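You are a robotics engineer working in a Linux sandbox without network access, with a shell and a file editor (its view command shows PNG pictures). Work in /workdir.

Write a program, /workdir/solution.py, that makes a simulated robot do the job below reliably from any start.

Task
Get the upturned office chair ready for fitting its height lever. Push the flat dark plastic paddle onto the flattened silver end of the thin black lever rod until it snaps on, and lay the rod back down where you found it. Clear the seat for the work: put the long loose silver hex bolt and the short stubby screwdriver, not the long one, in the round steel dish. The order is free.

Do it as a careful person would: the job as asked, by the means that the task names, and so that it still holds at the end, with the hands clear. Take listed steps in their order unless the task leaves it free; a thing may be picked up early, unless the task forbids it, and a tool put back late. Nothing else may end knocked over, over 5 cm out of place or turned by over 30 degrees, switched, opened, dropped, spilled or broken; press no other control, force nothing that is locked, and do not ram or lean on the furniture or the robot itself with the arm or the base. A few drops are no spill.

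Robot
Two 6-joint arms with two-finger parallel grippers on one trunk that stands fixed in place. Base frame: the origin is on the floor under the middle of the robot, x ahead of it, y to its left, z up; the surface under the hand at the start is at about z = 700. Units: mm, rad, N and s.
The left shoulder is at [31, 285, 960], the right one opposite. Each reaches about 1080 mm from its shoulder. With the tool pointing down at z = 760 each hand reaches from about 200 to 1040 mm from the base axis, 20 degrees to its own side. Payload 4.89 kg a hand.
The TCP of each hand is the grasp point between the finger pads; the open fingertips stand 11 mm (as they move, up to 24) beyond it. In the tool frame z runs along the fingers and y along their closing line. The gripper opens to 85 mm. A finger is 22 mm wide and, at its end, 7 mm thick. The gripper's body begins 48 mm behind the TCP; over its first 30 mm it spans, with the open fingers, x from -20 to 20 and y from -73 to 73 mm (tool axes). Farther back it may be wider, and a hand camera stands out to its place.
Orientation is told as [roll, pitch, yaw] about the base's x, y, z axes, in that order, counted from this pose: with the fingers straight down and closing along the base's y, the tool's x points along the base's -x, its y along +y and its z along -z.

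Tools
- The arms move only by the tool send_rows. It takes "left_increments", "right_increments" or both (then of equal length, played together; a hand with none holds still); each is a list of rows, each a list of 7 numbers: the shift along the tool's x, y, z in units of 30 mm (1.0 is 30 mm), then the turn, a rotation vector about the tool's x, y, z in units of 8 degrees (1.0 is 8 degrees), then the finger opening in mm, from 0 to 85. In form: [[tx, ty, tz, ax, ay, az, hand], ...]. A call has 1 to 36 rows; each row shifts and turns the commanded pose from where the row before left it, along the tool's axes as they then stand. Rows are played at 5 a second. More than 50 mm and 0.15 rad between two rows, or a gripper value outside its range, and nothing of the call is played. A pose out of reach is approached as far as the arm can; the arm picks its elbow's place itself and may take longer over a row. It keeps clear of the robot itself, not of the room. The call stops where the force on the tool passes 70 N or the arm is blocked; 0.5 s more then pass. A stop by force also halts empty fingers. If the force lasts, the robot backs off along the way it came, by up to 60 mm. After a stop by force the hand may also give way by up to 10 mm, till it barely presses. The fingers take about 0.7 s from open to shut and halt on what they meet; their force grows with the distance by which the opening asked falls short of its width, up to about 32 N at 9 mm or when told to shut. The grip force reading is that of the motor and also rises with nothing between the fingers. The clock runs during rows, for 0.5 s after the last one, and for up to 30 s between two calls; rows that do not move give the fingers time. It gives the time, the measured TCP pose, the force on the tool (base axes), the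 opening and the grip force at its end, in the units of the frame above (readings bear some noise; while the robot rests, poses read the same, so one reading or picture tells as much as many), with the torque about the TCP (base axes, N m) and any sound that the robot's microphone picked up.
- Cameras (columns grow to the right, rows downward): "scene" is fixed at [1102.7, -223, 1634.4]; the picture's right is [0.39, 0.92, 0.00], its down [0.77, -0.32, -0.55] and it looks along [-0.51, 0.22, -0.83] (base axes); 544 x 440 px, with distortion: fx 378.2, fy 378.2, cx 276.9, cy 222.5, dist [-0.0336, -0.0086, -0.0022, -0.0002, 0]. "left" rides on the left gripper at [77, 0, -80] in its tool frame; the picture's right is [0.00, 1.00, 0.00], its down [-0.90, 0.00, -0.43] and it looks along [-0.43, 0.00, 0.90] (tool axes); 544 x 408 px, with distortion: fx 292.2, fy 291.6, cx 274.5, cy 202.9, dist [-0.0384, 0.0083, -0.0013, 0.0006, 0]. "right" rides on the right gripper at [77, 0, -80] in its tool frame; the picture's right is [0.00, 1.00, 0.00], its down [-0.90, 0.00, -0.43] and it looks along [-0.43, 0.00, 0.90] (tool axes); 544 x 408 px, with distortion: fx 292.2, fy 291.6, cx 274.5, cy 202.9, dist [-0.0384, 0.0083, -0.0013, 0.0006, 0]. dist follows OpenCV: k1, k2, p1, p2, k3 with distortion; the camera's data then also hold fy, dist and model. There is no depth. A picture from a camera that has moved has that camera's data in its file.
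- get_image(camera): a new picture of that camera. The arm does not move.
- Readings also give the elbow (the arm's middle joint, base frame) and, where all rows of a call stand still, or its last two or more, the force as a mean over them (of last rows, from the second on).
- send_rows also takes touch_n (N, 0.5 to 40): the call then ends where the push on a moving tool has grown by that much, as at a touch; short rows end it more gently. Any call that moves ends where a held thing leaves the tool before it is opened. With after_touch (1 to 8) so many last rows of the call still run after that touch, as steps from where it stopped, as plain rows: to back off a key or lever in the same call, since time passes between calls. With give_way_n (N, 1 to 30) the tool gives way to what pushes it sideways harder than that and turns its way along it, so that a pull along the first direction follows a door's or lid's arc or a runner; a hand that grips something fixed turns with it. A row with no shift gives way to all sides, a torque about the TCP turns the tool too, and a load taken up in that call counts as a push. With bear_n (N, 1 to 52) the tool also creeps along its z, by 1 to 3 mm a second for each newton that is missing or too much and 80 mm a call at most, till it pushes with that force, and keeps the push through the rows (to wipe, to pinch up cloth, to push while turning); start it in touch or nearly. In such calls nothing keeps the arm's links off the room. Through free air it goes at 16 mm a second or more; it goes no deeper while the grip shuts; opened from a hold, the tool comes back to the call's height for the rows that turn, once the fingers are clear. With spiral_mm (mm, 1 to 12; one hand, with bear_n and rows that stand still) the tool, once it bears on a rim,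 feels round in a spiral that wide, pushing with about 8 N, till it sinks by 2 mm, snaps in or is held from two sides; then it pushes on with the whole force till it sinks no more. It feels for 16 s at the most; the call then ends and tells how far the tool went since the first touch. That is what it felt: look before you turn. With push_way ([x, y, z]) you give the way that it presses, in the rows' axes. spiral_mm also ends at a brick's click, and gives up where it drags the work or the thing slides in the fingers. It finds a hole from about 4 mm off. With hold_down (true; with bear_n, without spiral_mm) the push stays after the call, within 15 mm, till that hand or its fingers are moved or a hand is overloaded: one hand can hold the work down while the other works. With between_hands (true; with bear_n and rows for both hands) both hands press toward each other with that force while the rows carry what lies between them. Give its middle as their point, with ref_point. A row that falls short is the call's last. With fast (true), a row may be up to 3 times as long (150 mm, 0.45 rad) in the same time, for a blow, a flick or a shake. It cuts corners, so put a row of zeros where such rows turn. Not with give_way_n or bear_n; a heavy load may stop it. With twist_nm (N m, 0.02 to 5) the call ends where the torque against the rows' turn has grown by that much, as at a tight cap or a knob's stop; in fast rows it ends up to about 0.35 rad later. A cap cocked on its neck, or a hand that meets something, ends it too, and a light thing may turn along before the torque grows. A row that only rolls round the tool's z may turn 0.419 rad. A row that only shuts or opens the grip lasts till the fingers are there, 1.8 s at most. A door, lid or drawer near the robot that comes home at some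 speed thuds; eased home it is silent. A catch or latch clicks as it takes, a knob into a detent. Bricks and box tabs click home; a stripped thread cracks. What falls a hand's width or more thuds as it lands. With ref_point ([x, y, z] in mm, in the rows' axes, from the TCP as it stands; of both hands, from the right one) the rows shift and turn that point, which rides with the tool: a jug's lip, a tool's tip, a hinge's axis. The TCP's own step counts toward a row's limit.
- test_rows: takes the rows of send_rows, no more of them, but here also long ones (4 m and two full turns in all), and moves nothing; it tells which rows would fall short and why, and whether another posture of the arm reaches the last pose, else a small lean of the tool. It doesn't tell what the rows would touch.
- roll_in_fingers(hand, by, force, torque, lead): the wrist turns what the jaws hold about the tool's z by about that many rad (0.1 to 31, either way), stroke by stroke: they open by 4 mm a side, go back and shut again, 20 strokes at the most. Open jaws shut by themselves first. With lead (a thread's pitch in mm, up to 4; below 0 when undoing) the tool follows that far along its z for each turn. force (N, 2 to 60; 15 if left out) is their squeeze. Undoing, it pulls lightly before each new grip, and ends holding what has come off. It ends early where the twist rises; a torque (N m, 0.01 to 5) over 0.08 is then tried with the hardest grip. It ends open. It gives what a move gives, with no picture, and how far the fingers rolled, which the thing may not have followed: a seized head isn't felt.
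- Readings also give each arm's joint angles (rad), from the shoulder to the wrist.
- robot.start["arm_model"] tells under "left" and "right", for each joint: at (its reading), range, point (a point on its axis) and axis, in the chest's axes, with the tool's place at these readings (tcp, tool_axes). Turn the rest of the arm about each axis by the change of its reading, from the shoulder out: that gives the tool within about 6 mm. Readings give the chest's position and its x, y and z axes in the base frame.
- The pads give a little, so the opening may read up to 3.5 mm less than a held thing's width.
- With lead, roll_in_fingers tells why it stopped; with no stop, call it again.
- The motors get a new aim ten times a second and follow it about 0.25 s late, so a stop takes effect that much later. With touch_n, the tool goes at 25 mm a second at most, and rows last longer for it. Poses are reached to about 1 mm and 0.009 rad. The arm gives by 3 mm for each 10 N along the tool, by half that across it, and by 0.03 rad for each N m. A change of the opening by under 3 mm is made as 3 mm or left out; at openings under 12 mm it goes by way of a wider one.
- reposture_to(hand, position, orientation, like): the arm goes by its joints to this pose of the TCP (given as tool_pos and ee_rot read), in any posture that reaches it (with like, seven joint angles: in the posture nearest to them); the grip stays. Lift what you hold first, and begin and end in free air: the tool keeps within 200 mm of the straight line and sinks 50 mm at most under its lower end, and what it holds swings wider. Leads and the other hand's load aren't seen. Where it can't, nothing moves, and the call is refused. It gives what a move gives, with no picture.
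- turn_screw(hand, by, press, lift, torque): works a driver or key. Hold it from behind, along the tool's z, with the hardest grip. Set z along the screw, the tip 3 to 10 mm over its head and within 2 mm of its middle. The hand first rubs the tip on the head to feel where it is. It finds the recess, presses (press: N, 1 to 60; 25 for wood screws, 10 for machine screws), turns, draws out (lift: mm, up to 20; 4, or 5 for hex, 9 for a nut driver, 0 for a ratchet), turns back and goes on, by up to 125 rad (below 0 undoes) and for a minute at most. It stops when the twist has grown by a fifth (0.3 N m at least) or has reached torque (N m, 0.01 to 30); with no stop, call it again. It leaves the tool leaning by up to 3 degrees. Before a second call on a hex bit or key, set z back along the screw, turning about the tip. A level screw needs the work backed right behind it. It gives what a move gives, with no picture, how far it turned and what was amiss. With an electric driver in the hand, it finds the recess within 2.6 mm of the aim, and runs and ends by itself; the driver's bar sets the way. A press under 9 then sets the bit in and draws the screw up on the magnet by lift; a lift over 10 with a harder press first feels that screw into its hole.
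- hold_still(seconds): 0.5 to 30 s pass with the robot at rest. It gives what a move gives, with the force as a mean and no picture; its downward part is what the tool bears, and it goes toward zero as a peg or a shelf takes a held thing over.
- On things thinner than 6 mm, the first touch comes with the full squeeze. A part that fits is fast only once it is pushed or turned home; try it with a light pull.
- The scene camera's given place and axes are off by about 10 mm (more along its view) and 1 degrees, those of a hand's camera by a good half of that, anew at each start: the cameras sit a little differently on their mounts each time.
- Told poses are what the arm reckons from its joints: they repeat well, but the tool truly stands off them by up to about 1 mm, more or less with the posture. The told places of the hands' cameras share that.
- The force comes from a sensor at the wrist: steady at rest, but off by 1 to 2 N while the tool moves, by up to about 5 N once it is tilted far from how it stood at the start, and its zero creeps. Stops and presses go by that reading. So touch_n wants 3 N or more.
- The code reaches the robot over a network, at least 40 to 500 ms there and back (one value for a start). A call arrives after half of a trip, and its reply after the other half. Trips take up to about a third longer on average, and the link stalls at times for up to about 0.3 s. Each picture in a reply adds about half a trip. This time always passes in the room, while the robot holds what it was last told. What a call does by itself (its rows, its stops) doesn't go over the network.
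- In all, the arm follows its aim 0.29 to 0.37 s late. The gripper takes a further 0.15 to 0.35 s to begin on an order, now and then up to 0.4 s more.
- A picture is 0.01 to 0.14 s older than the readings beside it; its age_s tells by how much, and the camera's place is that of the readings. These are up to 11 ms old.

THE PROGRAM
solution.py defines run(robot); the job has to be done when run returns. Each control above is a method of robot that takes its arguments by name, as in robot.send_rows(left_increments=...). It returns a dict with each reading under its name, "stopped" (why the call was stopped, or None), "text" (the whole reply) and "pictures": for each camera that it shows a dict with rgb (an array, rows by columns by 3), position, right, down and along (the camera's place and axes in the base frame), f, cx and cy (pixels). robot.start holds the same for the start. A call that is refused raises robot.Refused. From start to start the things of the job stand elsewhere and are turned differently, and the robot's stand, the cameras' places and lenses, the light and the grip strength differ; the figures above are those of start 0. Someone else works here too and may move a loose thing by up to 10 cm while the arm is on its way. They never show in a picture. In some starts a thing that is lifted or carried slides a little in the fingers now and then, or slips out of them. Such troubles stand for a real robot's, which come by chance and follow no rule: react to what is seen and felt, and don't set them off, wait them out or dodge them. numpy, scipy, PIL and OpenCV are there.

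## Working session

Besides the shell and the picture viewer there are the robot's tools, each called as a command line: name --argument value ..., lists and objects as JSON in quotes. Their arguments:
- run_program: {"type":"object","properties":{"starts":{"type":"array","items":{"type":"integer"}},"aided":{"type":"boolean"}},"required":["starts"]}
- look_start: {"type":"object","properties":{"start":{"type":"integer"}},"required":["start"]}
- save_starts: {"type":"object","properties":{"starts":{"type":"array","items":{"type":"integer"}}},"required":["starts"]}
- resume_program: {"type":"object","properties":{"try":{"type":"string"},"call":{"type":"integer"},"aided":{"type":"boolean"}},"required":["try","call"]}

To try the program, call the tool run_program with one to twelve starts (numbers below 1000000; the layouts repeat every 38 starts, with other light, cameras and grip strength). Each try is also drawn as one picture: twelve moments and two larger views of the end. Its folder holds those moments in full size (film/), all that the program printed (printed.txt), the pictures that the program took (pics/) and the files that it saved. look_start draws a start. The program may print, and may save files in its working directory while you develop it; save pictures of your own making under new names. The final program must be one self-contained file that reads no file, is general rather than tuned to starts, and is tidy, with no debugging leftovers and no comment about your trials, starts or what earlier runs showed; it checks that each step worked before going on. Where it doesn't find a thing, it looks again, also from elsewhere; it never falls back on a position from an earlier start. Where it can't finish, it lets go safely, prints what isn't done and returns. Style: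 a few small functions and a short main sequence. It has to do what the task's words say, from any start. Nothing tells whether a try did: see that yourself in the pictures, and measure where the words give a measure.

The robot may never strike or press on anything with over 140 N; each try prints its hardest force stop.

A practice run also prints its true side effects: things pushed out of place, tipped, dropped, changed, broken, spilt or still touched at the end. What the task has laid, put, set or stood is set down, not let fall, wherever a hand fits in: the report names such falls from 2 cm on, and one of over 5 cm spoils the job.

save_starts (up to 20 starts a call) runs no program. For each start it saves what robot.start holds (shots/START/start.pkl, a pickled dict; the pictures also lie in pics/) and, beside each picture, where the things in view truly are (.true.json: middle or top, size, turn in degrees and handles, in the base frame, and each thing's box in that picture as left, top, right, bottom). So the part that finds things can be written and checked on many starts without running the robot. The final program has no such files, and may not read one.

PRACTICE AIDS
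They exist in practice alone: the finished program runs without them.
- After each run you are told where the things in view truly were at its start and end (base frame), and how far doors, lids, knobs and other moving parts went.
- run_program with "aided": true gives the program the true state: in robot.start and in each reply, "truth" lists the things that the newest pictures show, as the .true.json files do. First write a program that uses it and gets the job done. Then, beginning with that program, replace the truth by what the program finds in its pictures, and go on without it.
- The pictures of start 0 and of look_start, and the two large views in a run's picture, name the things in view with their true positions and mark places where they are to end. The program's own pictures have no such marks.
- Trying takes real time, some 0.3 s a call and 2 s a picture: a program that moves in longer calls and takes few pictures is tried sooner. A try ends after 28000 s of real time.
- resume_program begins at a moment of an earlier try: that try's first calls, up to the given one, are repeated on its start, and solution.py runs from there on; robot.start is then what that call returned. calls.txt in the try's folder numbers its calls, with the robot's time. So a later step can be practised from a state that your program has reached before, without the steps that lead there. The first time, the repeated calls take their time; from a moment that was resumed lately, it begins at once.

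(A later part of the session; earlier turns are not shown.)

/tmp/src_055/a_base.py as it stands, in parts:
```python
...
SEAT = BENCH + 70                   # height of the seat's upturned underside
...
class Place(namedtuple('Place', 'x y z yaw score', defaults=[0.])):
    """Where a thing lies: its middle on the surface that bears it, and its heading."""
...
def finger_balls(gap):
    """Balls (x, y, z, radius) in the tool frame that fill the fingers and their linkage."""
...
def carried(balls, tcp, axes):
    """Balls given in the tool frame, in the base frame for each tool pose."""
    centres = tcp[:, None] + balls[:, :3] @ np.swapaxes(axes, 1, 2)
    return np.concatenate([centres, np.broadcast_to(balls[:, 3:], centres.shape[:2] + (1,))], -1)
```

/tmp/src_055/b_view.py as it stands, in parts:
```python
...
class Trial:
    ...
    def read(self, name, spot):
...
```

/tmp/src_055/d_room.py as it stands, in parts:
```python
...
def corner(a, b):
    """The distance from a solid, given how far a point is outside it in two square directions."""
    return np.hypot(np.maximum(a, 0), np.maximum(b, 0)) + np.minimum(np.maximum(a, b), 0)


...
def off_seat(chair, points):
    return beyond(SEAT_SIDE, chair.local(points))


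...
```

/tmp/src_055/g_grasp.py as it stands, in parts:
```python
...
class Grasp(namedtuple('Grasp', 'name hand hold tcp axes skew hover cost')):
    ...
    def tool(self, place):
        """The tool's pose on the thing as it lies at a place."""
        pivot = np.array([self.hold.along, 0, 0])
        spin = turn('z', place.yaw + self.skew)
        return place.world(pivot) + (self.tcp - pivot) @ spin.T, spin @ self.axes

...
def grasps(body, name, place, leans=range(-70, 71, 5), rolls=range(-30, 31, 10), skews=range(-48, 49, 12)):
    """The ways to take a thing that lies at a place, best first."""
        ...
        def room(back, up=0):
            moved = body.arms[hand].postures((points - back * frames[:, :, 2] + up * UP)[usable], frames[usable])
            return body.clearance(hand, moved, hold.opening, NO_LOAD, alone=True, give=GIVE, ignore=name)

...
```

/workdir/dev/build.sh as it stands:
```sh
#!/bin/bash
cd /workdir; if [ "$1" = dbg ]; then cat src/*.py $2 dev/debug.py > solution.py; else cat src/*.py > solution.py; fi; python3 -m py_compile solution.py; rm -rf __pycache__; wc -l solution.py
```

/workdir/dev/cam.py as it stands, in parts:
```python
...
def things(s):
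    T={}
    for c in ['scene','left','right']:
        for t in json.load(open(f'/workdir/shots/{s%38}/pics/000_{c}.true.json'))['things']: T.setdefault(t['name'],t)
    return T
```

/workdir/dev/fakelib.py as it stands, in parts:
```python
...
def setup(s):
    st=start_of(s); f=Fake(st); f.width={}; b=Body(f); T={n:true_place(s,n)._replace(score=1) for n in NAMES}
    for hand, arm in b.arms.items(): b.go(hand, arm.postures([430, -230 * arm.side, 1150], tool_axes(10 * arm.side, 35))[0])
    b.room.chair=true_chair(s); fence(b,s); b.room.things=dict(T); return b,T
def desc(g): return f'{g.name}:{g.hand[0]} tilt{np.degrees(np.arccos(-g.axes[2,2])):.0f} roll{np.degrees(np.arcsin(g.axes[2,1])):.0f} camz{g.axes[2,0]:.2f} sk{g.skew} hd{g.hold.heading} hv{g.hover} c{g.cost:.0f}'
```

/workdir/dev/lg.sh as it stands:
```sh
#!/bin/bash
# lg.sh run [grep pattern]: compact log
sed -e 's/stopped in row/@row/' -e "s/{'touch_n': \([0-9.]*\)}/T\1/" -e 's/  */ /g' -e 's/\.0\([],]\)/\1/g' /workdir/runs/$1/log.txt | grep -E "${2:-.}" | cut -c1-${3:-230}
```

run_program --starts '[239,240,241,242,243,244,245,246,247,248,249,250]'

```text
start 239: the program ran to its end; ended at 406 s after 163 calls; force stops 0; side effects: none; picture: runs/059_start239/film.png
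truly, at the start (base frame, mm): height lever rod middle [536.0, -24.0, 708.0], turned -90.0 degrees; hex bolt middle [929.0, 245.0, 779.0], turned -85.0 degrees; steel parts dish middle [630.0, 369.0, 721.0], turned 55.0 degrees; stubby screwdriver middle [1012.0, 163.0, 786.0], turned 144.0 degrees; lever paddle middle [591.0, -200.0, 707.0], turned -90.0 degrees; castor middle [843.0, 290.0, 1229.0], turned -90.0 degrees; sponge middle [745.0, -310.0, 716.0]; third castor wheel middle [843.0, 287.0, 1245.0], turned to -0.0 degrees (shut 0.0, open 360.0); worn castor middle [941.0, -24.0, 1229.0], turned -90.0 degrees; worn castor wheel middle [941.0, -27.0, 1245.0], turned to -0.0 degrees (shut 0.0, open 360.0)
truly, at the end (base frame, mm): height lever rod middle [539.0, -24.0, 708.0], turned -90.0 degrees; hex bolt middle [627.0, 347.0, 723.0], turned -47.0 degrees; steel parts dish middle [630.0, 369.0, 721.0], turned 55.0 degrees; stubby screwdriver middle [636.0, 387.0, 730.0], turned 135.0 degrees
truly, parts that move: third castor wheel turns from 0 (shut) to 360 (open) degrees: -0 at the start, -0 to -0 on the way, -0 at the end; worn castor wheel turns from 0 (shut) to 360 (open) degrees: -0 at the start, -0 to -0 on the way, 0 at the end; tool drawer slides from 0 (shut) to 330 (open) mm: 0 at the start, 0 to 0 on the way, 0 at the end; tilt tension knob turns from 0 (shut) to 2160 (open) degrees: 720 at the start, 720 to 720 on the way, 720 at the end; gas lift socket turns from 0 (shut) to 12 (open) degrees: -0 at the start, -0 to -0 on the way, -0 at the end; lever keeper screw turns from 0 (shut) to 1080 (open) degrees: 0 at the start, 0 to 0 on the way, 0 at the end; keeper tab washer turns from 0 (shut) to 180 (open) degrees: -0 at the start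, -0 to -0 on the way, -0 at the end; five-star base turns from 0 (shut) to 360 (open) degrees: -0 at the start, -0 to -0 on the way, -0 at the end
Trouble: the left hand was stopped in row 5 (left hand): the held thing left the tool; the commanded pose is now the measured one.
Done.

start 240: the program ran to its end; ended at 401 s after 149 calls; force stops 0; side effects: none; picture: runs/059_start240/film.png
truly, at the start (base frame, mm): height lever rod middle [536.0, -74.0, 708.0], turned -90.0 degrees; hex bolt middle [964.0, 285.0, 779.0], turned -10.0 degrees; steel parts dish middle [544.0, 238.0, 721.0], turned 173.0 degrees; stubby screwdriver middle [942.0, 61.0, 786.0], turned -161.0 degrees; lever paddle middle [591.0, -250.0, 707.0], turned -90.0 degrees; castor middle [843.0, 240.0, 1229.0], turned -90.0 degrees; third castor wheel middle [843.0, 237.0, 1245.0], turned to -0.0 degrees (shut 0.0, open 360.0); sponge middle [745.0, -360.0, 716.0]
truly, at the end (base frame, mm): height lever rod middle [536.0, -75.0, 708.0], turned -90.0 degrees; hex bolt middle [561.0, 234.0, 723.0], turned 59.0 degrees; steel parts dish middle [544.0, 238.0, 721.0], turned 173.0 degrees; stubby screwdriver middle [529.0, 236.0, 730.0], turned -90.0 degrees
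truly, parts that move: third castor wheel turns from 0 (shut) to 360 (open) degrees: -0 at the start, -0 to -0 on the way, -0 at the end; tool drawer slides from 0 (shut) to 330 (open) mm: 0 at the start, 0 to 0 on the way, 0 at the end; worn castor wheel turns from 0 (shut) to 360 (open) degrees: -0 at the start, -0 to -0 on the way, -0 at the end; tilt tension knob turns from 0 (shut) to 2160 (open) degrees: 720 at the start, 720 to 720 on the way, 720 at the end; gas lift socket turns from 0 (shut) to 12 (open) degrees: -0 at the start, -0 to -0 on the way, -0 at the end; gas lift column slides from 0 (shut) to 100 (open) mm: 69.2 at the start, 69.2 to 69.4 on the way, 69.4 at the end; lever keeper screw turns from 0 (shut) to 1080 (open) degrees: 0 at the start, 0 to 0 on the way, 0 at the end; keeper tab washer turns from 0 (shut) to 180 (open) degrees: -0 at the start, -0 to -0 on the way, -0 at the end
Done.

start 241: the program ran to its end; ended at 327 s after 139 calls; force stops 0; side effects: none; picture: runs/059_start241/film.png
truly, at the start (base frame, mm): height lever rod middle [586.0, -24.0, 708.0], turned -90.0 degrees; hex bolt middle [1015.0, 429.0, 779.0], turned 13.0 degrees; steel parts dish middle [664.0, 419.0, 721.0], turned 66.0 degrees; stubby screwdriver middle [1045.0, 229.0, 786.0], turned -64.0 degrees; lever paddle middle [641.0, -200.0, 707.0], turned -90.0 degrees; castor middle [893.0, 290.0, 1229.0], turned -90.0 degrees; third castor wheel middle [893.0, 287.0, 1245.0], turned to -0.0 degrees (shut 0.0, open 360.0); sponge middle [795.0, -310.0, 716.0]
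truly, at the end (base frame, mm): height lever rod middle [586.0, -23.0, 708.0], turned -90.0 degrees; hex bolt middle [685.0, 408.0, 723.0], turned 29.0 degrees; steel parts dish middle [664.0, 419.0, 721.0], turned 66.0 degrees; stubby screwdriver middle [666.0, 434.0, 730.0], turned -163.0 degrees
truly, parts that move: third castor wheel turns from 0 (shut) to 360 (open) degrees: -0 at the start, -0 to -0 on the way, -0 at the end; tool drawer slides from 0 (shut) to 330 (open) mm: 0 at the start, 0 to 0 on the way, 0 at the end; worn castor wheel turns from 0 (shut) to 360 (open) degrees: -0 at the start, -0 to -0 on the way, -0 at the end; tilt tension knob turns from 0 (shut) to 2160 (open) degrees: 720 at the start, 720 to 720 on the way, 720 at the end; gas lift socket turns from 0 (shut) to 12 (open) degrees: -0 at the start, -0 to -0 on the way, -0 at the end; gas lift column slides from 0 (shut) to 100 (open) mm: 69.2 at the start, 69.2 to 69.4 on the way, 69.4 at the end; lever keeper screw turns from 0 (shut) to 1080 (open) degrees: 0 at the start, 0 to 0 on the way, 0 at the end; keeper tab washer turns from 0 (shut) to 180 (open) degrees: -0 at the start, -0 to -0 on the way, -0 at the end
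Done.

start 242: the program ran to its end; ended at 420 s after 181 calls; force stops 0; side effects: none; picture: runs/059_start242/film.png
truly, at the start (base frame, mm): height lever rod middle [586.0, -24.0, 708.0], turned -90.0 degrees; hex bolt middle [1018.0, 221.0, 779.0], turned 164.0 degrees; steel parts dish middle [713.0, 107.0, 721.0], turned -116.0 degrees; stubby screwdriver middle [1007.0, 96.0, 786.0], turned -63.0 degrees; lever paddle middle [641.0, -200.0, 707.0], turned -90.0 degrees; castor middle [893.0, 290.0, 1229.0], turned -90.0 degrees; third castor wheel middle [893.0, 287.0, 1245.0], turned to -0.0 degrees (shut 0.0, open 360.0); sponge middle [795.0, -310.0, 716.0]
truly, at the end (base frame, mm): height lever rod middle [586.0, -24.0, 708.0], turned -90.0 degrees; hex bolt middle [732.0, 105.0, 723.0], turned 119.0 degrees; steel parts dish middle [713.0, 107.0, 721.0], turned -116.0 degrees; stubby screwdriver middle [695.0, 97.0, 730.0], turned 89.0 degrees
truly, parts that move: third castor wheel turns from 0 (shut) to 360 (open) degrees: -0 at the start, -0 to -0 on the way, -0 at the end; tool drawer slides from 0 (shut) to 330 (open) mm: 0 at the start, 0 to 0 on the way, 0 at the end; worn castor wheel turns from 0 (shut) to 360 (open) degrees: -0 at the start, -0 to -0 on the way, -0 at the end; tilt tension knob turns from 0 (shut) to 2160 (open) degrees: 720 at the start, 720 to 720 on the way, 720 at the end; gas lift socket turns from 0 (shut) to 12 (open) degrees: -0 at the start, -0 to -0 on the way, -0 at the end; lever keeper screw turns from 0 (shut) to 1080 (open) degrees: 0 at the start, 0 to 0 on the way, 0 at the end; keeper tab washer turns from 0 (shut) to 180 (open) degrees: -0 at the start, -0 to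 -0 on the way, -0 at the end; gas lift column slides from 0 (shut) to 100 (open) mm: 69.2 at the start, 69.2 to 69.4 on the way, 69.4 at the end
Trouble: the left hand was stopped in row 6 (left hand): the held thing left the tool; the commanded pose is now the measured one.
Trouble: the bolt does not sit between the fingers.
Done.

start 243: the program ran to its end; ended at 337 s after 138 calls; force stops 0; side effects: none; picture: runs/059_start243/film.png
truly, at the start (base frame, mm): height lever rod middle [536.0, -124.0, 708.0], turned -90.0 degrees; hex bolt middle [1021.0, 113.0, 779.0], turned -112.0 degrees; steel parts dish middle [643.0, 246.0, 721.0], turned -97.0 degrees; stubby screwdriver middle [993.0, 0.0, 786.0], turned -110.0 degrees; castor middle [842.0, 190.0, 1229.0], turned -90.0 degrees; third castor wheel middle [842.0, 187.0, 1245.0], turned to -0.0 degrees (shut 0.0, open 360.0); lever paddle middle [591.0, -300.0, 707.0], turned -90.0 degrees; worn castor middle [941.0, -124.0, 1229.0], turned -90.0 degrees; worn castor wheel middle [941.0, -127.0, 1245.0], turned to -0.0 degrees (shut 0.0, open 360.0)
truly, at the end (base frame, mm): height lever rod middle [537.0, -123.0, 708.0], turned -89.0 degrees; hex bolt middle [646.0, 256.0, 723.0], turned -122.0 degrees; steel parts dish middle [646.0, 244.0, 721.0], turned -99.0 degrees; stubby screwdriver middle [668.0, 218.0, 730.0], turned -137.0 degrees
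truly, parts that move: third castor wheel turns from 0 (shut) to 360 (open) degrees: -0 at the start, -0 to -0 on the way, -0 at the end; worn castor wheel turns from 0 (shut) to 360 (open) degrees: -0 at the start, -0 to -0 on the way, -0 at the end; tool drawer slides from 0 (shut) to 330 (open) mm: 0 at the start, 0 to 0 on the way, 0 at the end; tilt tension knob turns from 0 (shut) to 2160 (open) degrees: 720 at the start, 720 to 720 on the way, 720 at the end; gas lift socket turns from 0 (shut) to 12 (open) degrees: -0 at the start, -0 to -0 on the way, -0 at the end; gas lift column slides from 0 (shut) to 100 (open) mm: 69.2 at the start, 69.2 to 69.4 on the way, 69.4 at the end; lever keeper screw turns from 0 (shut) to 1080 (open) degrees: 0 at the start, 0 to 0 on the way, 0 at the end; keeper tab washer turns from 0 (shut) to 180 (open) degrees: -0 at the start, -0 to -0 on the way, -0 at the end
Done.

start 244: the program ran to its end; ended at 330 s after 145 calls; force stops 0; side effects: none; picture: runs/059_start244/film.png
truly, at the start (base frame, mm): height lever rod middle [536.0, -24.0, 708.0], turned -90.0 degrees; hex bolt middle [883.0, 354.0, 779.0], turned -173.0 degrees; steel parts dish middle [542.0, 93.0, 721.0], turned 101.0 degrees; stubby screwdriver middle [954.0, 154.0, 786.0], turned -164.0 degrees; castor middle [843.0, 290.0, 1229.0], turned -90.0 degrees; third castor wheel middle [843.0, 287.0, 1245.0], turned to -0.0 degrees (shut 0.0, open 360.0); lever paddle middle [591.0, -200.0, 707.0], turned -90.0 degrees; sponge middle [745.0, -310.0, 716.0]
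truly, at the end (base frame, mm): height lever rod middle [536.0, -25.0, 708.0], turned -90.0 degrees; hex bolt middle [564.0, 93.0, 723.0], turned -62.0 degrees; steel parts dish middle [542.0, 93.0, 721.0], turned 101.0 degrees; stubby screwdriver middle [527.0, 92.0, 730.0], turned 90.0 degrees
truly, parts that move: third castor wheel turns from 0 (shut) to 360 (open) degrees: -0 at the start, -0 to -0 on the way, 0 at the end; tool drawer slides from 0 (shut) to 330 (open) mm: 0 at the start, 0 to 0 on the way, 0 at the end; worn castor wheel turns from 0 (shut) to 360 (open) degrees: -0 at the start, -0 to -0 on the way, -0 at the end; tilt tension knob turns from 0 (shut) to 2160 (open) degrees: 720 at the start, 720 to 720 on the way, 720 at the end; gas lift socket turns from 0 (shut) to 12 (open) degrees: -0 at the start, -0 to -0 on the way, -0 at the end; gas lift column slides from 0 (shut) to 100 (open) mm: 69.2 at the start, 69.2 to 69.4 on the way, 69.4 at the end; lever keeper screw turns from 0 (shut) to 1080 (open) degrees: 0 at the start, 0 to 0 on the way, 0 at the end; keeper tab washer turns from 0 (shut) to 180 (open) degrees: -0 at the start, -0 to -0 on the way, -0 at the end
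Done.

start 245: the program ran to its end; ended at 349 s after 149 calls; force stops 0; side effects: none; picture: runs/059_start245/film.png
truly, at the start (base frame, mm): height lever rod middle [586.0, -24.0, 708.0], turned -90.0 degrees; hex bolt middle [997.0, 198.0, 779.0], turned 10.0 degrees; steel parts dish middle [600.0, 89.0, 721.0], turned 5.0 degrees; stubby screwdriver middle [995.0, 290.0, 786.0], turned -179.0 degrees; sponge middle [795.0, -310.0, 716.0]; lever paddle middle [641.0, -200.0, 707.0], turned -90.0 degrees; castor middle [893.0, 290.0, 1229.0], turned -90.0 degrees; third castor wheel middle [893.0, 287.0, 1245.0], turned to -0.0 degrees (shut 0.0, open 360.0); spray bottle trigger middle [794.0, -667.0, 925.0], turned to -0.0 degrees (shut 0.0, open 20.0); worn castor middle [991.0, -24.0, 1229.0], turned -90.0 degrees; worn castor wheel middle [991.0, -27.0, 1245.0], turned to -0.0 degrees (shut 0.0, open 360.0)
truly, at the end (base frame, mm): height lever rod middle [591.0, -25.0, 708.0], turned -90.0 degrees; hex bolt middle [616.0, 83.0, 723.0], turned 44.0 degrees; steel parts dish middle [600.0, 89.0, 721.0], turned 5.0 degrees; stubby screwdriver middle [585.0, 94.0, 730.0], turned -105.0 degrees
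truly, parts that move: third castor wheel turns from 0 (shut) to 360 (open) degrees: -0 at the start, -0 to -0 on the way, -0 at the end; spray bottle trigger turns from 0 (shut) to 20 (open) degrees: -0 at the start, -0 to -0 on the way, -0 at the end; worn castor wheel turns from 0 (shut) to 360 (open) degrees: -0 at the start, -0 to -0 on the way, -0 at the end; tool drawer slides from 0 (shut) to 330 (open) mm: 0 at the start, 0 to 0 on the way, 0 at the end; tilt tension knob turns from 0 (shut) to 2160 (open) degrees: 720 at the start, 720 to 720 on the way, 720 at the end; gas lift socket turns from 0 (shut) to 12 (open) degrees: -0 at the start, -0 to -0 on the way, -0 at the end; gas lift column slides from 0 (shut) to 100 (open) mm: 69.2 at the start, 69.2 to 69.4 on the way, 69.4 at the end; lever keeper screw turns from 0 (shut) to 1080 (open) degrees: 0 at the start, 0 to 0 on the way, 0 at the end
Done.

start 246: the program ran to its end; ended at 417 s after 158 calls; force stops 0; side effects: none; picture: runs/059_start246/film.png
truly, at the start (base frame, mm): height lever rod middle [586.0, -74.0, 708.0], turned -90.0 degrees; hex bolt middle [1028.0, 145.0, 779.0], turned 70.0 degrees; steel parts dish middle [573.0, 289.0, 721.0], turned 93.0 degrees; stubby screwdriver middle [1034.0, -3.0, 786.0], turned -77.0 degrees; lever paddle middle [641.0, -250.0, 707.0], turned -90.0 degrees; sponge middle [795.0, -360.0, 716.0]; worn castor middle [991.0, -74.0, 1229.0], turned -90.0 degrees; worn castor wheel middle [991.0, -77.0, 1245.0], turned to 0.0 degrees (shut 0.0, open 360.0); castor middle [893.0, 240.0, 1229.0], turned -90.0 degrees; third castor wheel middle [893.0, 237.0, 1245.0], turned to -0.0 degrees (shut 0.0, open 360.0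)
truly, at the end (base frame, mm): height lever rod middle [592.0, -74.0, 708.0], turned -90.0 degrees; hex bolt middle [591.0, 282.0, 723.0], turned 71.0 degrees; steel parts dish middle [573.0, 289.0, 721.0], turned 93.0 degrees; stubby screwdriver middle [565.0, 303.0, 730.0], turned -134.0 degrees
truly, parts that move: worn castor wheel turns from 0 (shut) to 360 (open) degrees: 0 at the start, 0 to 0 on the way, 0 at the end; third castor wheel turns from 0 (shut) to 360 (open) degrees: -0 at the start, -0 to -0 on the way, -0 at the end; tool drawer slides from 0 (shut) to 330 (open) mm: 0 at the start, 0 to 0 on the way, 0 at the end; tilt tension knob turns from 0 (shut) to 2160 (open) degrees: 720 at the start, 720 to 720 on the way, 720 at the end; gas lift socket turns from 0 (shut) to 12 (open) degrees: -0 at the start, -0 to -0 on the way, -0 at the end; gas lift column slides from 0 (shut) to 100 (open) mm: 69.2 at the start, 69.2 to 69.4 on the way, 69.4 at the end; lever keeper screw turns from 0 (shut) to 1080 (open) degrees: 0 at the start, 0 to 0 on the way, 0 at the end; keeper tab washer turns from 0 (shut) to 180 (open) degrees: -0 at the start, -0 to -0 on the way, -0 at the end
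Done.

start 247: the program ran to its end; ended at 304 s after 141 calls; force stops 0; side effects: none; picture: runs/059_start247/film.png
truly, at the start (base frame, mm): height lever rod middle [486.0, -74.0, 708.0], turned -90.0 degrees; hex bolt middle [872.0, 286.0, 779.0], turned -152.0 degrees; steel parts dish middle [525.0, 156.0, 721.0], turned -23.0 degrees; stubby screwdriver middle [971.0, 19.0, 786.0], turned -69.0 degrees; castor middle [793.0, 240.0, 1229.0], turned -90.0 degrees; third castor wheel middle [793.0, 237.0, 1245.0], turned to -0.0 degrees (shut 0.0, open 360.0); lever paddle middle [541.0, -250.0, 707.0], turned -90.0 degrees; worn castor middle [891.0, -74.0, 1229.0], turned -90.0 degrees; worn castor wheel middle [891.0, -77.0, 1245.0], turned to -0.0 degrees (shut 0.0, open 360.0); sponge middle [695.0, -360.0, 716.0]; near left plate screw middle [957.0, 246.0, 767.0], turned -75.0 degrees
truly, at the end (base frame, mm): height lever rod middle [488.0, -76.0, 708.0], turned -90.0 degrees; hex bolt middle [545.0, 160.0, 723.0], turned -107.0 degrees; steel parts dish middle [525.0, 156.0, 721.0], turned -23.0 degrees; stubby screwdriver middle [511.0, 160.0, 730.0], turned -105.0 degrees
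truly, parts that move: third castor wheel turns from 0 (shut) to 360 (open) degrees: -0 at the start, -0 to -0 on the way, -0 at the end; worn castor wheel turns from 0 (shut) to 360 (open) degrees: -0 at the start, -0 to -0 on the way, 0 at the end; tool drawer slides from 0 (shut) to 330 (open) mm: 0 at the start, 0 to 0 on the way, 0 at the end; tilt tension knob turns from 0 (shut) to 2160 (open) degrees: 720 at the start, 720 to 720 on the way, 720 at the end; gas lift socket turns from 0 (shut) to 12 (open) degrees: -0 at the start, -0 to -0 on the way, -0 at the end; gas lift column slides from 0 (shut) to 100 (open) mm: 69.2 at the start, 69.2 to 69.4 on the way, 69.4 at the end; lever keeper screw turns from 0 (shut) to 1080 (open) degrees: 0 at the start, 0 to 0 on the way, 0 at the end; keeper tab washer turns from 0 (shut) to 180 (open) degrees: -0 at the start, -0 to -0 on the way, -0 at the end
Done.

start 248: the program ran to its end; ended at 409 s after 169 calls; force stops 0; side effects: none; picture: runs/059_start248/film.png
truly, at the start (base frame, mm): height lever rod middle [536.0, -74.0, 708.0], turned -90.0 degrees; hex bolt middle [1013.0, 142.0, 779.0], turned -71.0 degrees; steel parts dish middle [618.0, 309.0, 721.0], turned -44.0 degrees; stubby screwdriver middle [968.0, -17.0, 786.0], turned -178.0 degrees; castor middle [843.0, 240.0, 1229.0], turned -90.0 degrees; third castor wheel middle [843.0, 237.0, 1245.0], turned to -0.0 degrees (shut 0.0, open 360.0); lever paddle middle [591.0, -250.0, 707.0], turned -90.0 degrees; sponge middle [745.0, -360.0, 716.0]; near left plate screw middle [1007.0, 246.0, 767.0], turned -75.0 degrees; tilt tension knob middle [1085.0, 247.0, 864.0], turned to 720.0 degrees (shut 0.0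, open 2160.0)
truly, at the end (base frame, mm): height lever rod middle [535.0, -75.0, 708.0], turned -90.0 degrees; hex bolt middle [634.0, 312.0, 723.0], turned -46.0 degrees; steel parts dish middle [618.0, 309.0, 721.0], turned -44.0 degrees; stubby screwdriver middle [611.0, 296.0, 730.0], turned -28.0 degrees
truly, parts that move: third castor wheel turns from 0 (shut) to 360 (open) degrees: -0 at the start, -0 to -0 on the way, -0 at the end; tilt tension knob turns from 0 (shut) to 2160 (open) degrees: 720 at the start, 720 to 720 on the way, 720 at the end; tool drawer slides from 0 (shut) to 330 (open) mm: 0 at the start, 0 to 0 on the way, 0 at the end; worn castor wheel turns from 0 (shut) to 360 (open) degrees: -0 at the start, -0 to -0 on the way, -0 at the end; gas lift socket turns from 0 (shut) to 12 (open) degrees: -0 at the start, -0 to -0 on the way, -0 at the end; gas lift column slides from 0 (shut) to 100 (open) mm: 69.2 at the start, 69.2 to 69.4 on the way, 69.4 at the end; lever keeper screw turns from 0 (shut) to 1080 (open) degrees: 0 at the start, 0 to 0 on the way, 0 at the end; keeper tab washer turns from 0 (shut) to 180 (open) degrees: -0 at the start, -0 to -0 on the way, -0 at the end
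Trouble: the left hand was stopped in row 4 (left hand): the held thing left the tool; the commanded pose is now the measured one.
Done.

start 249: the program ran to its end; ended at 382 s after 140 calls; force stops 0; side effects: none; picture: runs/059_start249/film.png
truly, at the start (base frame, mm): height lever rod middle [536.0, -74.0, 708.0], turned -90.0 degrees; hex bolt middle [917.0, 282.0, 779.0], turned -5.0 degrees; steel parts dish middle [566.0, 377.0, 721.0], turned 10.0 degrees; stubby screwdriver middle [1005.0, 23.0, 786.0], turned 71.0 degrees; castor middle [843.0, 240.0, 1229.0], turned -90.0 degrees; lever paddle middle [591.0, -250.0, 707.0], turned -90.0 degrees; third castor wheel middle [843.0, 237.0, 1245.0], turned to -0.0 degrees (shut 0.0, open 360.0); worn castor middle [941.0, -74.0, 1229.0], turned -90.0 degrees; worn castor wheel middle [941.0, -77.0, 1245.0], turned to -0.0 degrees (shut 0.0, open 360.0); sponge middle [745.0, -360.0, 716.0]; cross-head screwdriver middle [1003.0, -244.0, 711.0], turned -22.0 degrees
truly, at the end (base frame, mm): height lever rod middle [535.0, -74.0, 708.0], turned -90.0 degrees; hex bolt middle [584.0, 372.0, 723.0], turned 43.0 degrees; steel parts dish middle [566.0, 377.0, 721.0], turned 10.0 degrees; stubby screwdriver middle [548.0, 382.0, 730.0], turned 31.0 degrees
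truly, parts that move: third castor wheel turns from 0 (shut) to 360 (open) degrees: -0 at the start, -0 to -0 on the way, -0 at the end; worn castor wheel turns from 0 (shut) to 360 (open) degrees: -0 at the start, -0 to -0 on the way, 0 at the end; tool drawer slides from 0 (shut) to 330 (open) mm: 0 at the start, 0 to 0 on the way, 0 at the end; parts drawer slides from 0 (shut) to 330 (open) mm: 0 at the start, 0 to 0 on the way, 0 at the end; tilt tension knob turns from 0 (shut) to 2160 (open) degrees: 720 at the start, 720 to 720 on the way, 720 at the end; gas lift socket turns from 0 (shut) to 12 (open) degrees: -0 at the start, -0 to -0 on the way, -0 at the end; gas lift column slides from 0 (shut) to 100 (open) mm: 69.2 at the start, 69.2 to 69.4 on the way, 69.4 at the end; lever keeper screw turns from 0 (shut) to 1080 (open) degrees: 0 at the start, 0 to 0 on the way, 0 at the end
Done.

start 250: the program ran to its end; ended at 650 s after 272 calls; force stops 0; side effects: none; picture: runs/059_start250/film.png
truly, at the start (base frame, mm): height lever rod middle [536.0, -124.0, 708.0], turned -90.0 degrees; hex bolt middle [1002.0, -103.0, 779.0], turned -35.0 degrees; steel parts dish middle [658.0, 17.0, 721.0], turned -44.0 degrees; stubby screwdriver middle [970.0, 15.0, 786.0], turned -40.0 degrees; lever paddle middle [591.0, -300.0, 707.0], turned -90.0 degrees; sponge middle [745.0, -410.0, 716.0]; parts drawer middle [617.0, -470.0, 591.0], slid to 0.0 (shut 0.0, open 330.0)
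truly, at the end (base frame, mm): height lever rod middle [537.0, -125.0, 708.0], turned -90.0 degrees; hex bolt middle [687.0, 33.0, 719.0], turned 121.0 degrees; steel parts dish middle [658.0, 17.0, 721.0], turned -44.0 degrees; stubby screwdriver middle [647.0, 5.0, 730.0], turned -29.0 degrees
truly, parts that move: parts drawer slides from 0 (shut) to 330 (open) mm: 0 at the start, 0 to 0 on the way, 0 at the end; third castor wheel turns from 0 (shut) to 360 (open) degrees: -0 at the start, -0 to -0 on the way, -0 at the end; tool drawer slides from 0 (shut) to 330 (open) mm: 0 at the start, 0 to 0 on the way, 0 at the end; worn castor wheel turns from 0 (shut) to 360 (open) degrees: -0 at the start, -0 to -0 on the way, 0 at the end; tilt tension knob turns from 0 (shut) to 2160 (open) degrees: 720 at the start, 720 to 720 on the way, 720 at the end; gas lift socket turns from 0 (shut) to 12 (open) degrees: -0 at the start, -0 to -0 on the way, -0 at the end; lever keeper screw turns from 0 (shut) to 1080 (open) degrees: 0 at the start, 0 to 0 on the way, 0 at the end; keeper tab washer turns from 0 (shut) to 180 (open) degrees: -0 at the start, -0 to -0 on the way, -0 at the end
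Trouble: the right hand was stopped in row 8 (right hand): the held thing left the tool; the commanded pose is now the measured one.
Trouble: the bolt does not let the fingers by.
Trouble: the bolt does not let the fingers by.
Trouble: the bolt does not let the fingers by.
Trouble: the bolt does not let the fingers by.
Trouble: the bolt does not let the fingers by.
Trouble: the bolt does not let the fingers by.
Trouble: the bolt does not let the fingers by.
Trouble: the bolt does not let the fingers by.
Done.
```

View /workdir/runs/059_start250/film.png

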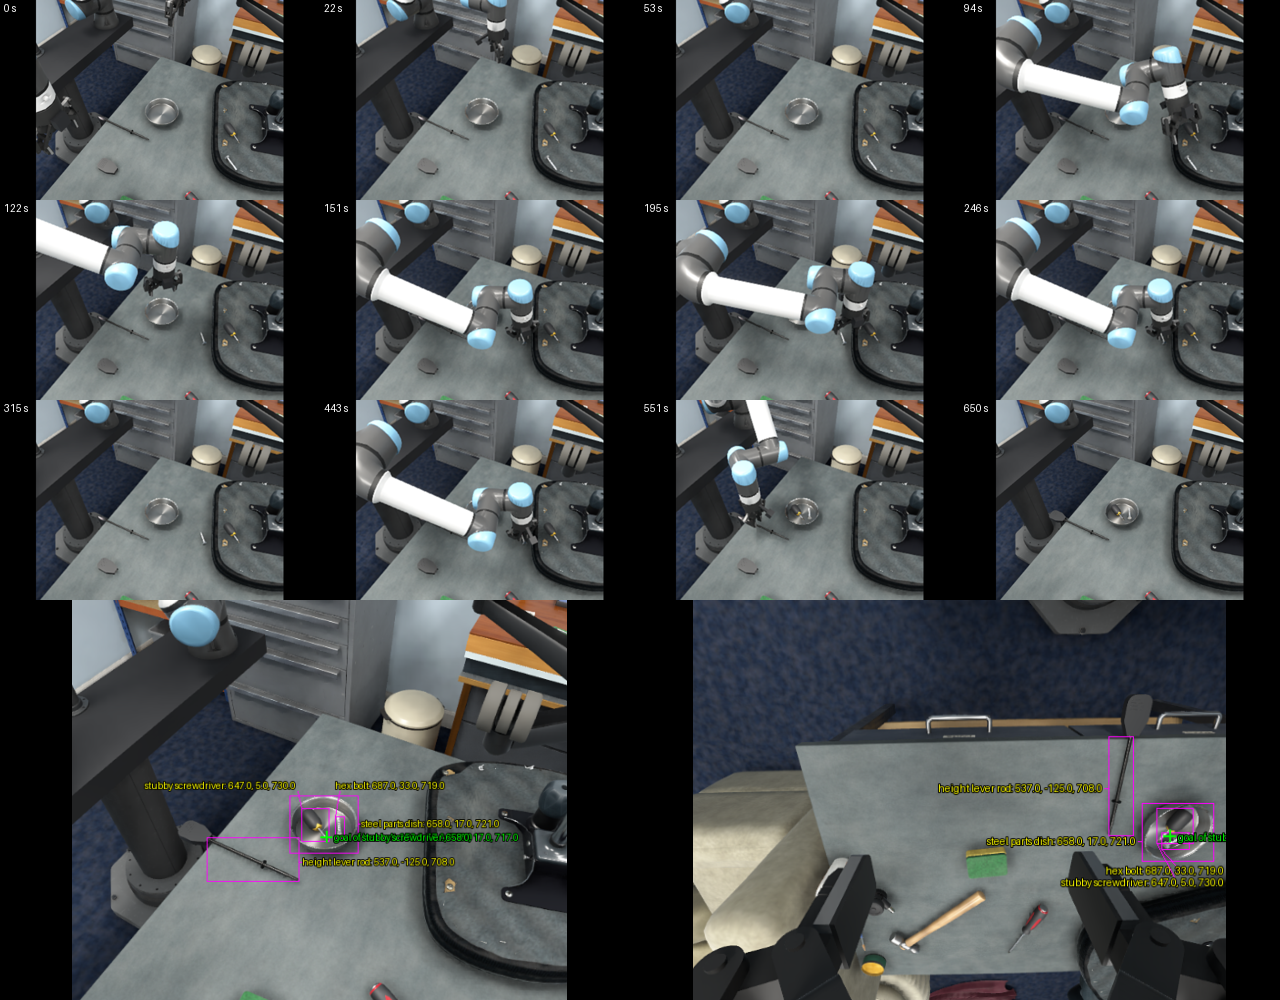

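```bash
cd /workdir && cp solution.py /tmp/final_059.py && grep -n get_image runs/059_start250/calls.txt | awk '{printf "%s@%s ", $1, $2}' | sed 's/[0-9]*://g'; ls runs/059_start250/pics/*.png | xargs -n1 basename | tr '\n' ' '
```

```text
3@5.3 4@5.7 7@13.1 9@16.6 11@21.9 13@26.2 16@35.2 18@38.8 20@43.9 22@47.9 25@58.9 28@71.3 30@77.3 32@80.2 34@83.9 36@86.7 38@94.0 50@121.8 52@124.9 54@129.1 56@133.3 58@135.8 60@140.2 69@160.2 71@163.2 73@167.0 75@172.5 84@192.4 86@195.3 88@199.2 98@224.7 100@227.8 102@231.6 112@256.8 114@259.7 116@263.5 127@298.7 129@301.9 131@306.1 142@340.4 144@343.5 146@346.9 157@381.7 159@384.8 161@389.0 172@423.4 174@426.6 176@429.9 184@450.3 192@466.1 194@468.5 196@471.0 198@475.3 201@491.0 208@508.4 216@525.0 218@528.3 220@531.5 222@534.5 224@538.2 226@544.7 234@564.2 259@624.4 261@628.2 263@630.4 265@632.8 267@635.3 269@637.4 271@640.6 000_left.png 000_right.png 000_scene.png 004_left.png 005_right.png 009_left.png 012_left.png 015_left.png 017_left.png 021_right.png 024_right.png 027_right.png 029_right.png 034_left.png 039_right.png 042_right.png 044_right.png 047_right.png 049_right.png 052_right.png 068_right.png 070_right.png 073_right.png 075_right.png 077_right.png 080_right.png 092_right.png 094_right.png 096_right.png 099_right.png 109_right.png 112_right.png 114_right.png 126_right.png 128_right.png 130_right.png 142_right.png 145_right.png 147_right.png 160_left.png 162_left.png 164_left.png 177_right.png 179_right.png 181_right.png 194_left.png 196_left.png 198_left.png 211_right.png 213_right.png 215_right.png 224_right.png 232_right.png 235_right.png 237_right.png 239_right.png 242_left.png 250_left.png 259_left.png 261_left.png 263_left.png 265_left.png 267_left.png 269_left.png 278_right.png 305_left.png 307_left.png 309_left.png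 311_left.png 313_left.png 315_left.png 317_left.png 
```

```bash
cd /workdir && dev/build.sh dbg
```

```text
1633 solution.py
```

run_program --starts '[250]'

```text
start 250: the program ran to its end; ended at 314 s after 138 calls; force stops 0; side effects: none; picture: runs/060_start250/film.png
truly, at the start (base frame, mm): height lever rod middle [536.0, -124.0, 708.0], turned -90.0 degrees; hex bolt middle [1002.0, -103.0, 779.0], turned -35.0 degrees; steel parts dish middle [658.0, 17.0, 721.0], turned -44.0 degrees; stubby screwdriver middle [970.0, 15.0, 786.0], turned -40.0 degrees; lever paddle middle [591.0, -300.0, 707.0], turned -90.0 degrees; sponge middle [745.0, -410.0, 716.0]; parts drawer middle [617.0, -470.0, 591.0], slid to 0.0 (shut 0.0, open 330.0)
truly, at the end (base frame, mm): height lever rod middle [536.0, -126.0, 708.0], turned -90.0 degrees; hex bolt middle [677.0, 22.0, 723.0], turned 74.0 degrees; steel parts dish middle [658.0, 17.0, 721.0], turned -44.0 degrees; stubby screwdriver middle [641.0, 25.0, 730.0], turned -74.0 degrees
truly, parts that move: parts drawer slides from 0 (shut) to 330 (open) mm: 0 at the start, 0 to 0 on the way, 0 at the end; third castor wheel turns from 0 (shut) to 360 (open) degrees: -0 at the start, -0 to -0 on the way, -0 at the end; tool drawer slides from 0 (shut) to 330 (open) mm: 0 at the start, 0 to 0 on the way, 0 at the end; worn castor wheel turns from 0 (shut) to 360 (open) degrees: -0 at the start, -0 to -0 on the way, 0 at the end; tilt tension knob turns from 0 (shut) to 2160 (open) degrees: 720 at the start, 720 to 720 on the way, 720 at the end; gas lift socket turns from 0 (shut) to 12 (open) degrees: -0 at the start, -0 to -0 on the way, -0 at the end; lever keeper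 screw turns from 0 (shut) to 1080 (open) degrees: 0 at the start, 0 to 0 on the way, 0 at the end; keeper tab washer turns from 0 (shut) to 180 (open) degrees: -0 at the start, -0 to -0 on the way, -0 at the end
```

```bash
cd /workdir && sed -n '38,70p' runs/059_start250/calls.txt | tr '\n' ';'
```

```text
38 94.0 s get_image;39 96.3 s send_rows;40 100.1 s send_rows;41 102.7 s send_rows;42 104.9 s send_rows;43 106.6 s send_rows;44 109.5 s send_rows;45 111.2 s hold_still;46 113.2 s send_rows;47 115.9 s send_rows;48 118.9 s send_rows;49 121.5 s send_rows;50 121.8 s get_image;51 124.7 s send_rows;52 124.9 s get_image;53 128.9 s send_rows;54 129.1 s get_image;55 133.1 s send_rows;56 133.3 s get_image;57 135.5 s send_rows;58 135.8 s get_image;59 140.0 s send_rows;60 140.2 s get_image;61 142.9 s send_rows;62 146.7 s send_rows;63 148.9 s send_rows;64 150.6 s hold_still;65 152.8 s send_rows;66 155.6 s send_rows;67 157.7 s send_rows;68 159.9 s send_rows;69 160.2 s get_image;70 162.9 s send_rows;
```

resume_program --try "059_start250" --call 50 --aided true

```text
start 250: the program ran to its end; ended at 580 s after 193 calls; force stops 0; side effects: none; picture: runs/061_start250/film.png
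truly, at the start (base frame, mm): height lever rod middle [536.0, -124.0, 708.0], turned -90.0 degrees; hex bolt middle [1002.0, -103.0, 779.0], turned -35.0 degrees; steel parts dish middle [658.0, 17.0, 721.0], turned -44.0 degrees; stubby screwdriver middle [970.0, 15.0, 786.0], turned -40.0 degrees; lever paddle middle [591.0, -300.0, 707.0], turned -90.0 degrees; sponge middle [745.0, -410.0, 716.0]; parts drawer middle [617.0, -470.0, 591.0], slid to 0.0 (shut 0.0, open 330.0)
truly, at the end (base frame, mm): height lever rod middle [537.0, -125.0, 708.0], turned -90.0 degrees; hex bolt middle [689.0, 28.0, 719.0], turned 106.0 degrees; steel parts dish middle [658.0, 17.0, 721.0], turned -44.0 degrees; stubby screwdriver middle [644.0, 21.0, 730.0], turned -75.0 degrees
truly, parts that move: parts drawer slides from 0 (shut) to 330 (open) mm: 0 at the start, 0 to 0 on the way, 0 at the end; tool drawer slides from 0 (shut) to 330 (open) mm: 0 at the start, 0 to 0 on the way, 0 at the end; worn castor wheel turns from 0 (shut) to 360 (open) degrees: -0 at the start, -0 to -0 on the way, 0 at the end; tilt tension knob turns from 0 (shut) to 2160 (open) degrees: 720 at the start, 720 to 720 on the way, 720 at the end; gas lift socket turns from 0 (shut) to 12 (open) degrees: -0 at the start, -0 to -0 on the way, -0 at the end; keeper tab washer turns from 0 (shut) to 180 (open) degrees: -0 at the start, -0 to -0 on the way, -0 at the end; five-star base turns from 0 (shut) to 360 (open) degrees: -0 at the start, -0 to -0 on the way, -0 at the end; third castor wheel turns from 0 (shut) to 360 (open) degrees: 0 at the start, 0 to 0 on the way, 0 at the end
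```

```bash
cd /workdir && dev/lg.sh 061_start250 . 200 | sed -n '/^chair/,/PICK stubby/p' | grep -vE 'sight (dish|bolt r8)' | head -50
```

```text
chair (1105.8,115,770 y15.7 s0.31) mounts [1. 2.8 6.9] [-3.4 -1.8 -8.4]
 #35 sight bolt r260 (976.7,374,770 y13.3 s0.66) true [868, -12, 705] y129.0 tilt172
 #38 sight bolt r260 (1025.1,182.8,770 y-7.6 s0.57) true [868, -12, 705] y129.0 tilt172
 #41 sight bolt r260 (994.3,378.1,770 y4.3 s0.68) true [868, -12, 705] y129.0 tilt172
 #45 sight bolt r260 (1018,180.7,770 y9.7 s0.59) true [868, -12, 705] y129.0 tilt172
 #47 sight bolt r260 (735.5,-372,700 y5.2 s0.47) true [868, -12, 705] y129.0 tilt172
 #49 sight bolt r260 (437.3,41.8,700 y105.6 s0.69) true [868, -12, 705] y129.0 tilt172
 #53 sight bolt r130 (438.4,63.4,700 y96.7 s0.41) true [868, -12, 705] y129.0 tilt172
 #55 sight bolt r260 (722,-446.7,700 y96.8 s0.37) true [868, -12, 705] y129.0 tilt172
 #57 sight bolt r260 (867.3,-8.6,700 y127.4 s0.86) true [868, -12, 705] y129.0 tilt172
 #61 sight bolt r130 (867.7,-10.8,700 y127.4 s0.83) true [868, -12, 705] y129.0 tilt172
#61 PICK bolt right tilt10 roll10 sk0 (1, 6.7, 10, 28, 0, 0.0) hv90 c64
 #63 still bolt True true [868, -12, 705] y129.0 tilt172
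 #66 t304 right 9r T6.0 [864.1 -13.7 739.6] F [-1.4 -1.4 0.5] gap 28.1 0.0 @row 8 (right hand): TOUCH
PRINT Trouble: the bolt does not let the fingers by.
#66 RECOVER
 #76 sight bolt r130 (868.8,-11.3,700 y127.1 s0.80) true [868, -12, 705] y129.0 tilt172
#76 PICK bolt right tilt10 roll10 sk0 (1, 6.7, 10, 28, 0, 10.0958073553486) hv90 c77
 #78 still bolt True true [868, -12, 705] y129.0 tilt172
 #81 t337 right 9r T6.0 [863.7 -14.2 739.1] F [-1. -0.8 0.1] gap 28.1 0.1 @row 8 (right hand): TOUCH
PRINT Trouble: the bolt does not let the fingers by.
#81 RECOVER
 #91 sight bolt r130 (868.5,-11.6,700 y126.2 s0.79) true [868, -12, 705] y129.0 tilt172
#91 PICK bolt right tilt10 roll10 sk0 (1, 6.7, 10, 20, 0, 15.057672217173753) hv90 c79
 #96 t371 right 3r [864.7 -12.8 728.9] F [-0.1 -0.4 0.5] gap 9.6 35.7 
 #97 t373 right 4r [864.6 -12.8 748.4] F [ 0.1 -0.7 -0.6] gap 9.6 35.8 
 #98 t376 right 10r [685.6 28.3 784.5] F [ 0. -0.4 -0.9] gap 9.6 35.5 
#99 SET [685.2 28.3 742.4]
 inhand bolt [ 0. 1.6 -3.6] dyaw 0.0 tilt 172
 #101 t379 right 6r T6.0 [684.8 28.5 756.1] F [ 0.1 -0.7 -0.3] gap 9.6 35.6 
 #102 t383 right 25r T4.0 [684.7 28.3 743.1] F [ 0.3 -0.2 1. ] gap 9.6 35.6 @row 13 (right hand): TOUCH
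 #103 t384 right 1r [684.7 28.4 743.9] F [ 0.3 -0.3 -0.4] gap 9.6 35.9 
 #110 sight bolt r130 (689.4,28.7,714 y99.6 s0.96) true [689, 28, 719] y106.0 tilt172
 #114 sight stubby r8 (969.7,14.9,770 y-39.0 s0.95) true [970, 15, 786] y-40.0 tilt0
 #114 sight stubby r130 (969.7,14.9,770 y-39.0 s0.95) true [970, 15, 786] y-40.0 tilt0
#114 PICK stubby left tilt30 roll0 sk0 (-20, 15, 32, 52, 0, 0.0) hv90 c16
```

```bash
cd /workdir && cat dev/mc5.py; sed -n 1,60p dev/fakelib.py | cut -c1-200
```

```text
exec(open('/workdir/dev/fakelib.py').read())
if len(sys.argv)>3:
    src=open('/tmp/src_049/h_task.py').read(); exec(src[src.index('def nudge(body, name):'):src.index('def plan_raking(')])
name=sys.argv[2]; rng=np.random.default_rng(int(sys.argv[1])); res=[]; last=[]
globals()['sweep']=lambda body,hand,name,tcp,axes,stroke,sink: last.append(np.degrees(np.arccos(-axes[2,2])))
t0=time.time()
for s in range(38):
    b,T=setup(s); chair=b.room.chair; b.robot.width={'left':0,'right':0}
    for k in range(3):
        b.room.things=dict(T)
        while True:
            t=rng.uniform(0,1); q=T[name].point*(1-t)+T['dish'].point*t+np.r_[rng.normal(0,45,2),0]
            p=Place(q[0],q[1],700,rng.uniform(-180,180)); balls=placed(SHAPES[name],p); m=(off_seat(chair,balls[:,:3])-balls[:,3]).min()
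            if -10<m<15 and (off_dish(T['dish'],balls[:,:3])>balls[:,3]).all() and beyond(b.room.bench,p.point)<0: break
        b.room.things[name]=p
        gs=grasps(b,name,p); g=next((g for g in gs[:60] if berth(b,g)),None)
        n=bool(nudge(b,name)) if g is None else 1
        res.append((s,m,g.cost if g else 999,n,p.x,p.y,p.yaw))
res=np.array(res); no=res[:,2]==999
print(name,'nograsp',no.mean().round(2),'neither',(no&(res[:,3]==0)).mean().round(2),'tilts',np.round(last),round(time.time()-t0)); print(res[no&(res[:,3]==0)][:,[0,1,4,5,6]].round().astype(int).tolist())
"""kinematic stand-in with true perception, for planning checks"""
exec(open('/workdir/dev/data.py').read())
class Fake:
    Refused=RuntimeError
    def __init__(s,st):
        s.start=st; s.now={k:v for k,v in st.items() if k not in('pictures',)}; s.n=0; s.rows=0; s.body=None; s.worst=99
    def hold_still(s,**k): return s.now
    def send_rows(s,**k):
        s.n+=1; s.now=dict(s.now); s.now['stopped']=None; s.now['text']=''
        for h in HANDS:
            rows=k.get(h+'_increments')
            if not rows: continue
            p=np.array(s.now[h+'_tool_pos'],float); R=Rotation.from_euler('xyz',s.now[h+'_ee_rot']).as_matrix()@DOWN
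            for r in rows:
                r=np.array(r); assert np.linalg.norm(r[:3])*30<=50 and np.radians(np.linalg.norm(r[3:6])*8)<=0.15
                p=p+R@r[:3]*30; R=R@Rotation.from_rotvec(r[3:6]*8,degrees=True).as_matrix(); s.rows+=1
            s.now[h+'_tool_pos']=p; s.now[h+'_ee_rot']=Rotation.from_matrix(R@DOWN.T).as_euler('xyz')
            if rows[-1][6]>0: s.now[h+'_finger_gap']=rows[-1][6]
            else: s.now[h+'_finger_gap']=s.width[h]
        return s.now
def fence(b,s):
    o,R=C.bench(s); b.room.mark_out(np.array([(-80,510,700),(-80,-60,700),(100,-350,700),(550,-350,700),(200,510,700)])@R.T+o,[a.base for a in b.arms.values()])
def simulate(s,moved=None,verbose=True):
    st=start_of(s); f=Fake(st); f.width={}; b=Body(f); T={n:true_place(s,n)._replace(score=1) for n in NAMES}
    if moved: T.update(moved)
    G=globals(); notes=[]
    b.look=lambda cam:True
    G['sight']=lambda room,view,name,c,r,l=None:T[name]; G['still_lies']=lambda *a:True
    orig=G.setdefault('_orig',{k:G[k] for k in('pick_up','set_down','plan_fitting')})
    def pk(body,g):
        f.width[g.hand]=g.hold.width; z=g.axes[:,2]
        notes.append(f'{g.name}:{g.hand[0]} tilt{np.degrees(np.arccos(-z[2])):.0f} roll{np.degrees(np.arcsin(g.axes[2,1])):.0f} sk{g.skew} hd{g.hold.heading} hv{g.hover} c{g.cost:.0f}')
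        orig['pick_up'](body,g)
    def sd(body,hand,tcp):
        n=body.held[hand].name; body.laid.add(n); body.slide(hand,tcp); let_go(body,hand); T[n]=body.room.things[n]._replace(score=1); return True
    def pf(body,r,p):
        a,c,site=orig['plan_fitting'](body,r,p); notes.append('site'+str(np.r_[r.local(site.point),site.yaw-r.yaw].round())); return a,c,site
    def ph(body,h,d): notes.append('ins'+str(insertion(body,h).round(1))); advance(body,h,*[SOCKET,0,0]-insertion(body,h)); return True
    G.update(pick_up=pk,set_down=sd,plan_fitting=pf,push_home=ph,holds_fast=lambda *a:True)
    for hand, arm in b.arms.items(): b.go(hand, arm.postures([430, -230 * arm.side, 1150], tool_axes(10 * arm.side, 35))[0])
    b.room.chair=true_chair(s); fence(b,s); b.room.things=dict(T); t0=time.time()
    for step,a in ((into_dish,['bolt']),(into_dish,['stubby']),(make_lever,[])):
        try: step(b,*a)
        except Trouble as e:
            notes.append('FAIL '+str(e))
            try: recover(b)
            except Trouble as e: notes.append('FAIL2 '+str(e))
    try:
        for h in HANDS: b.park(h)
    except Trouble as e: notes.append('FAIL '+str(e))
    if verbose: print(s,' | '.join(notes),f'{f.n}c {f.rows}r {time.time()-t0:.0f}s',flush=True)
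    return notes

def setup(s):
    st=start_of(s); f=Fake(st); f.width={}; b=Body(f); T={n:true_place(s,n)._replace(score=1) for n in NAMES}
    for hand, arm in b.arms.items(): b.go(hand, arm.postures([430, -230 * arm.side, 1150], tool_axes(10 * arm.side, 35))[0])
    b.room.chair=true_chair(s); fence(b,s); b.room.things=dict(T); return b,T
def desc(g): return f'{g.name}:{g.hand[0]} tilt{np.degrees(np.arccos(-g.axes[2,2])):.0f} roll{np.degrees(np.arcsin(g.axes[2,1])):.0f} camz{g.axes[2,0]:.2f} sk{g.skew} hd{g.hold.heading} hv{g.hover} c{
```

```bash
cd /workdir && cat > dev/seatgap.py <<'E'
exec(open('/workdir/dev/fakelib.py').read())
b,T=setup(250%38); chair=b.room.chair; print(chair)
p=Place(868,-12,700,128); b.room.things['bolt']=p
gs=grasps(b,'bolt',p)
for g in gs[:4]: print(desc(g), g.hold.opening)
g=[g for g in gs if g.hand=='right' and g.hold.opening==28 and abs(abs(np.degrees(np.arcsin(g.axes[2,1])))-10)<1]
if g:
    g=g[0]; tcp,ax=g.tool(p); print(desc(g), tcp)
    for op in (28,20):
      for back in (20,10,0):
        balls=carried(finger_balls(op),(tcp-back*ax[:,2])[None],ax[None])[0]
        print(op,back,[round(float((corner(off_seat(chair,balls[:,:3]),balls[:,2]-SEAT+give)-balls[:,3]).min()),1) for give in (0,5,10,15,20,30)])
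E
python3 dev/seatgap.py
```

```text
Place(x=np.float64(1108.0), y=np.float64(115.30000000000001), z=np.float64(770.0), yaw=np.float64(15.3), score=0.0)
bolt:r tilt10 roll10 camz0.00 sk0 hd0 hv90 c63 28.0
bolt:r tilt10 roll-10 camz0.00 sk0 hd0 hv90 c63 28.0
bolt:l tilt10 roll10 camz0.00 sk0 hd0 hv90 c64 28.0
bolt:l tilt10 roll-10 camz0.00 sk0 hd0 hv90 c65 28.0
bolt:r tilt10 roll10 camz0.00 sk0 hd0 hv90 c63 [864.33 -13.6  728.65]
28 20 [-1.6, 2.0, 6.2, 10.0, 10.0, 12.1]
28 10 [-6.5, -5.6, -2.7, 1.2, 5.7, 8.4]
28 0 [-8.1, -8.1, -8.1, -7.0, -3.7, 5.2]
20 20 [0.7, 3.6, 7.3, 11.4, 13.7, 15.1]
20 10 [-2.8, -2.5, -0.6, 2.6, 6.4, 12.0]
20 0 [-4.5, -4.5, -4.5, -4.1, -1.9, 5.7]
```

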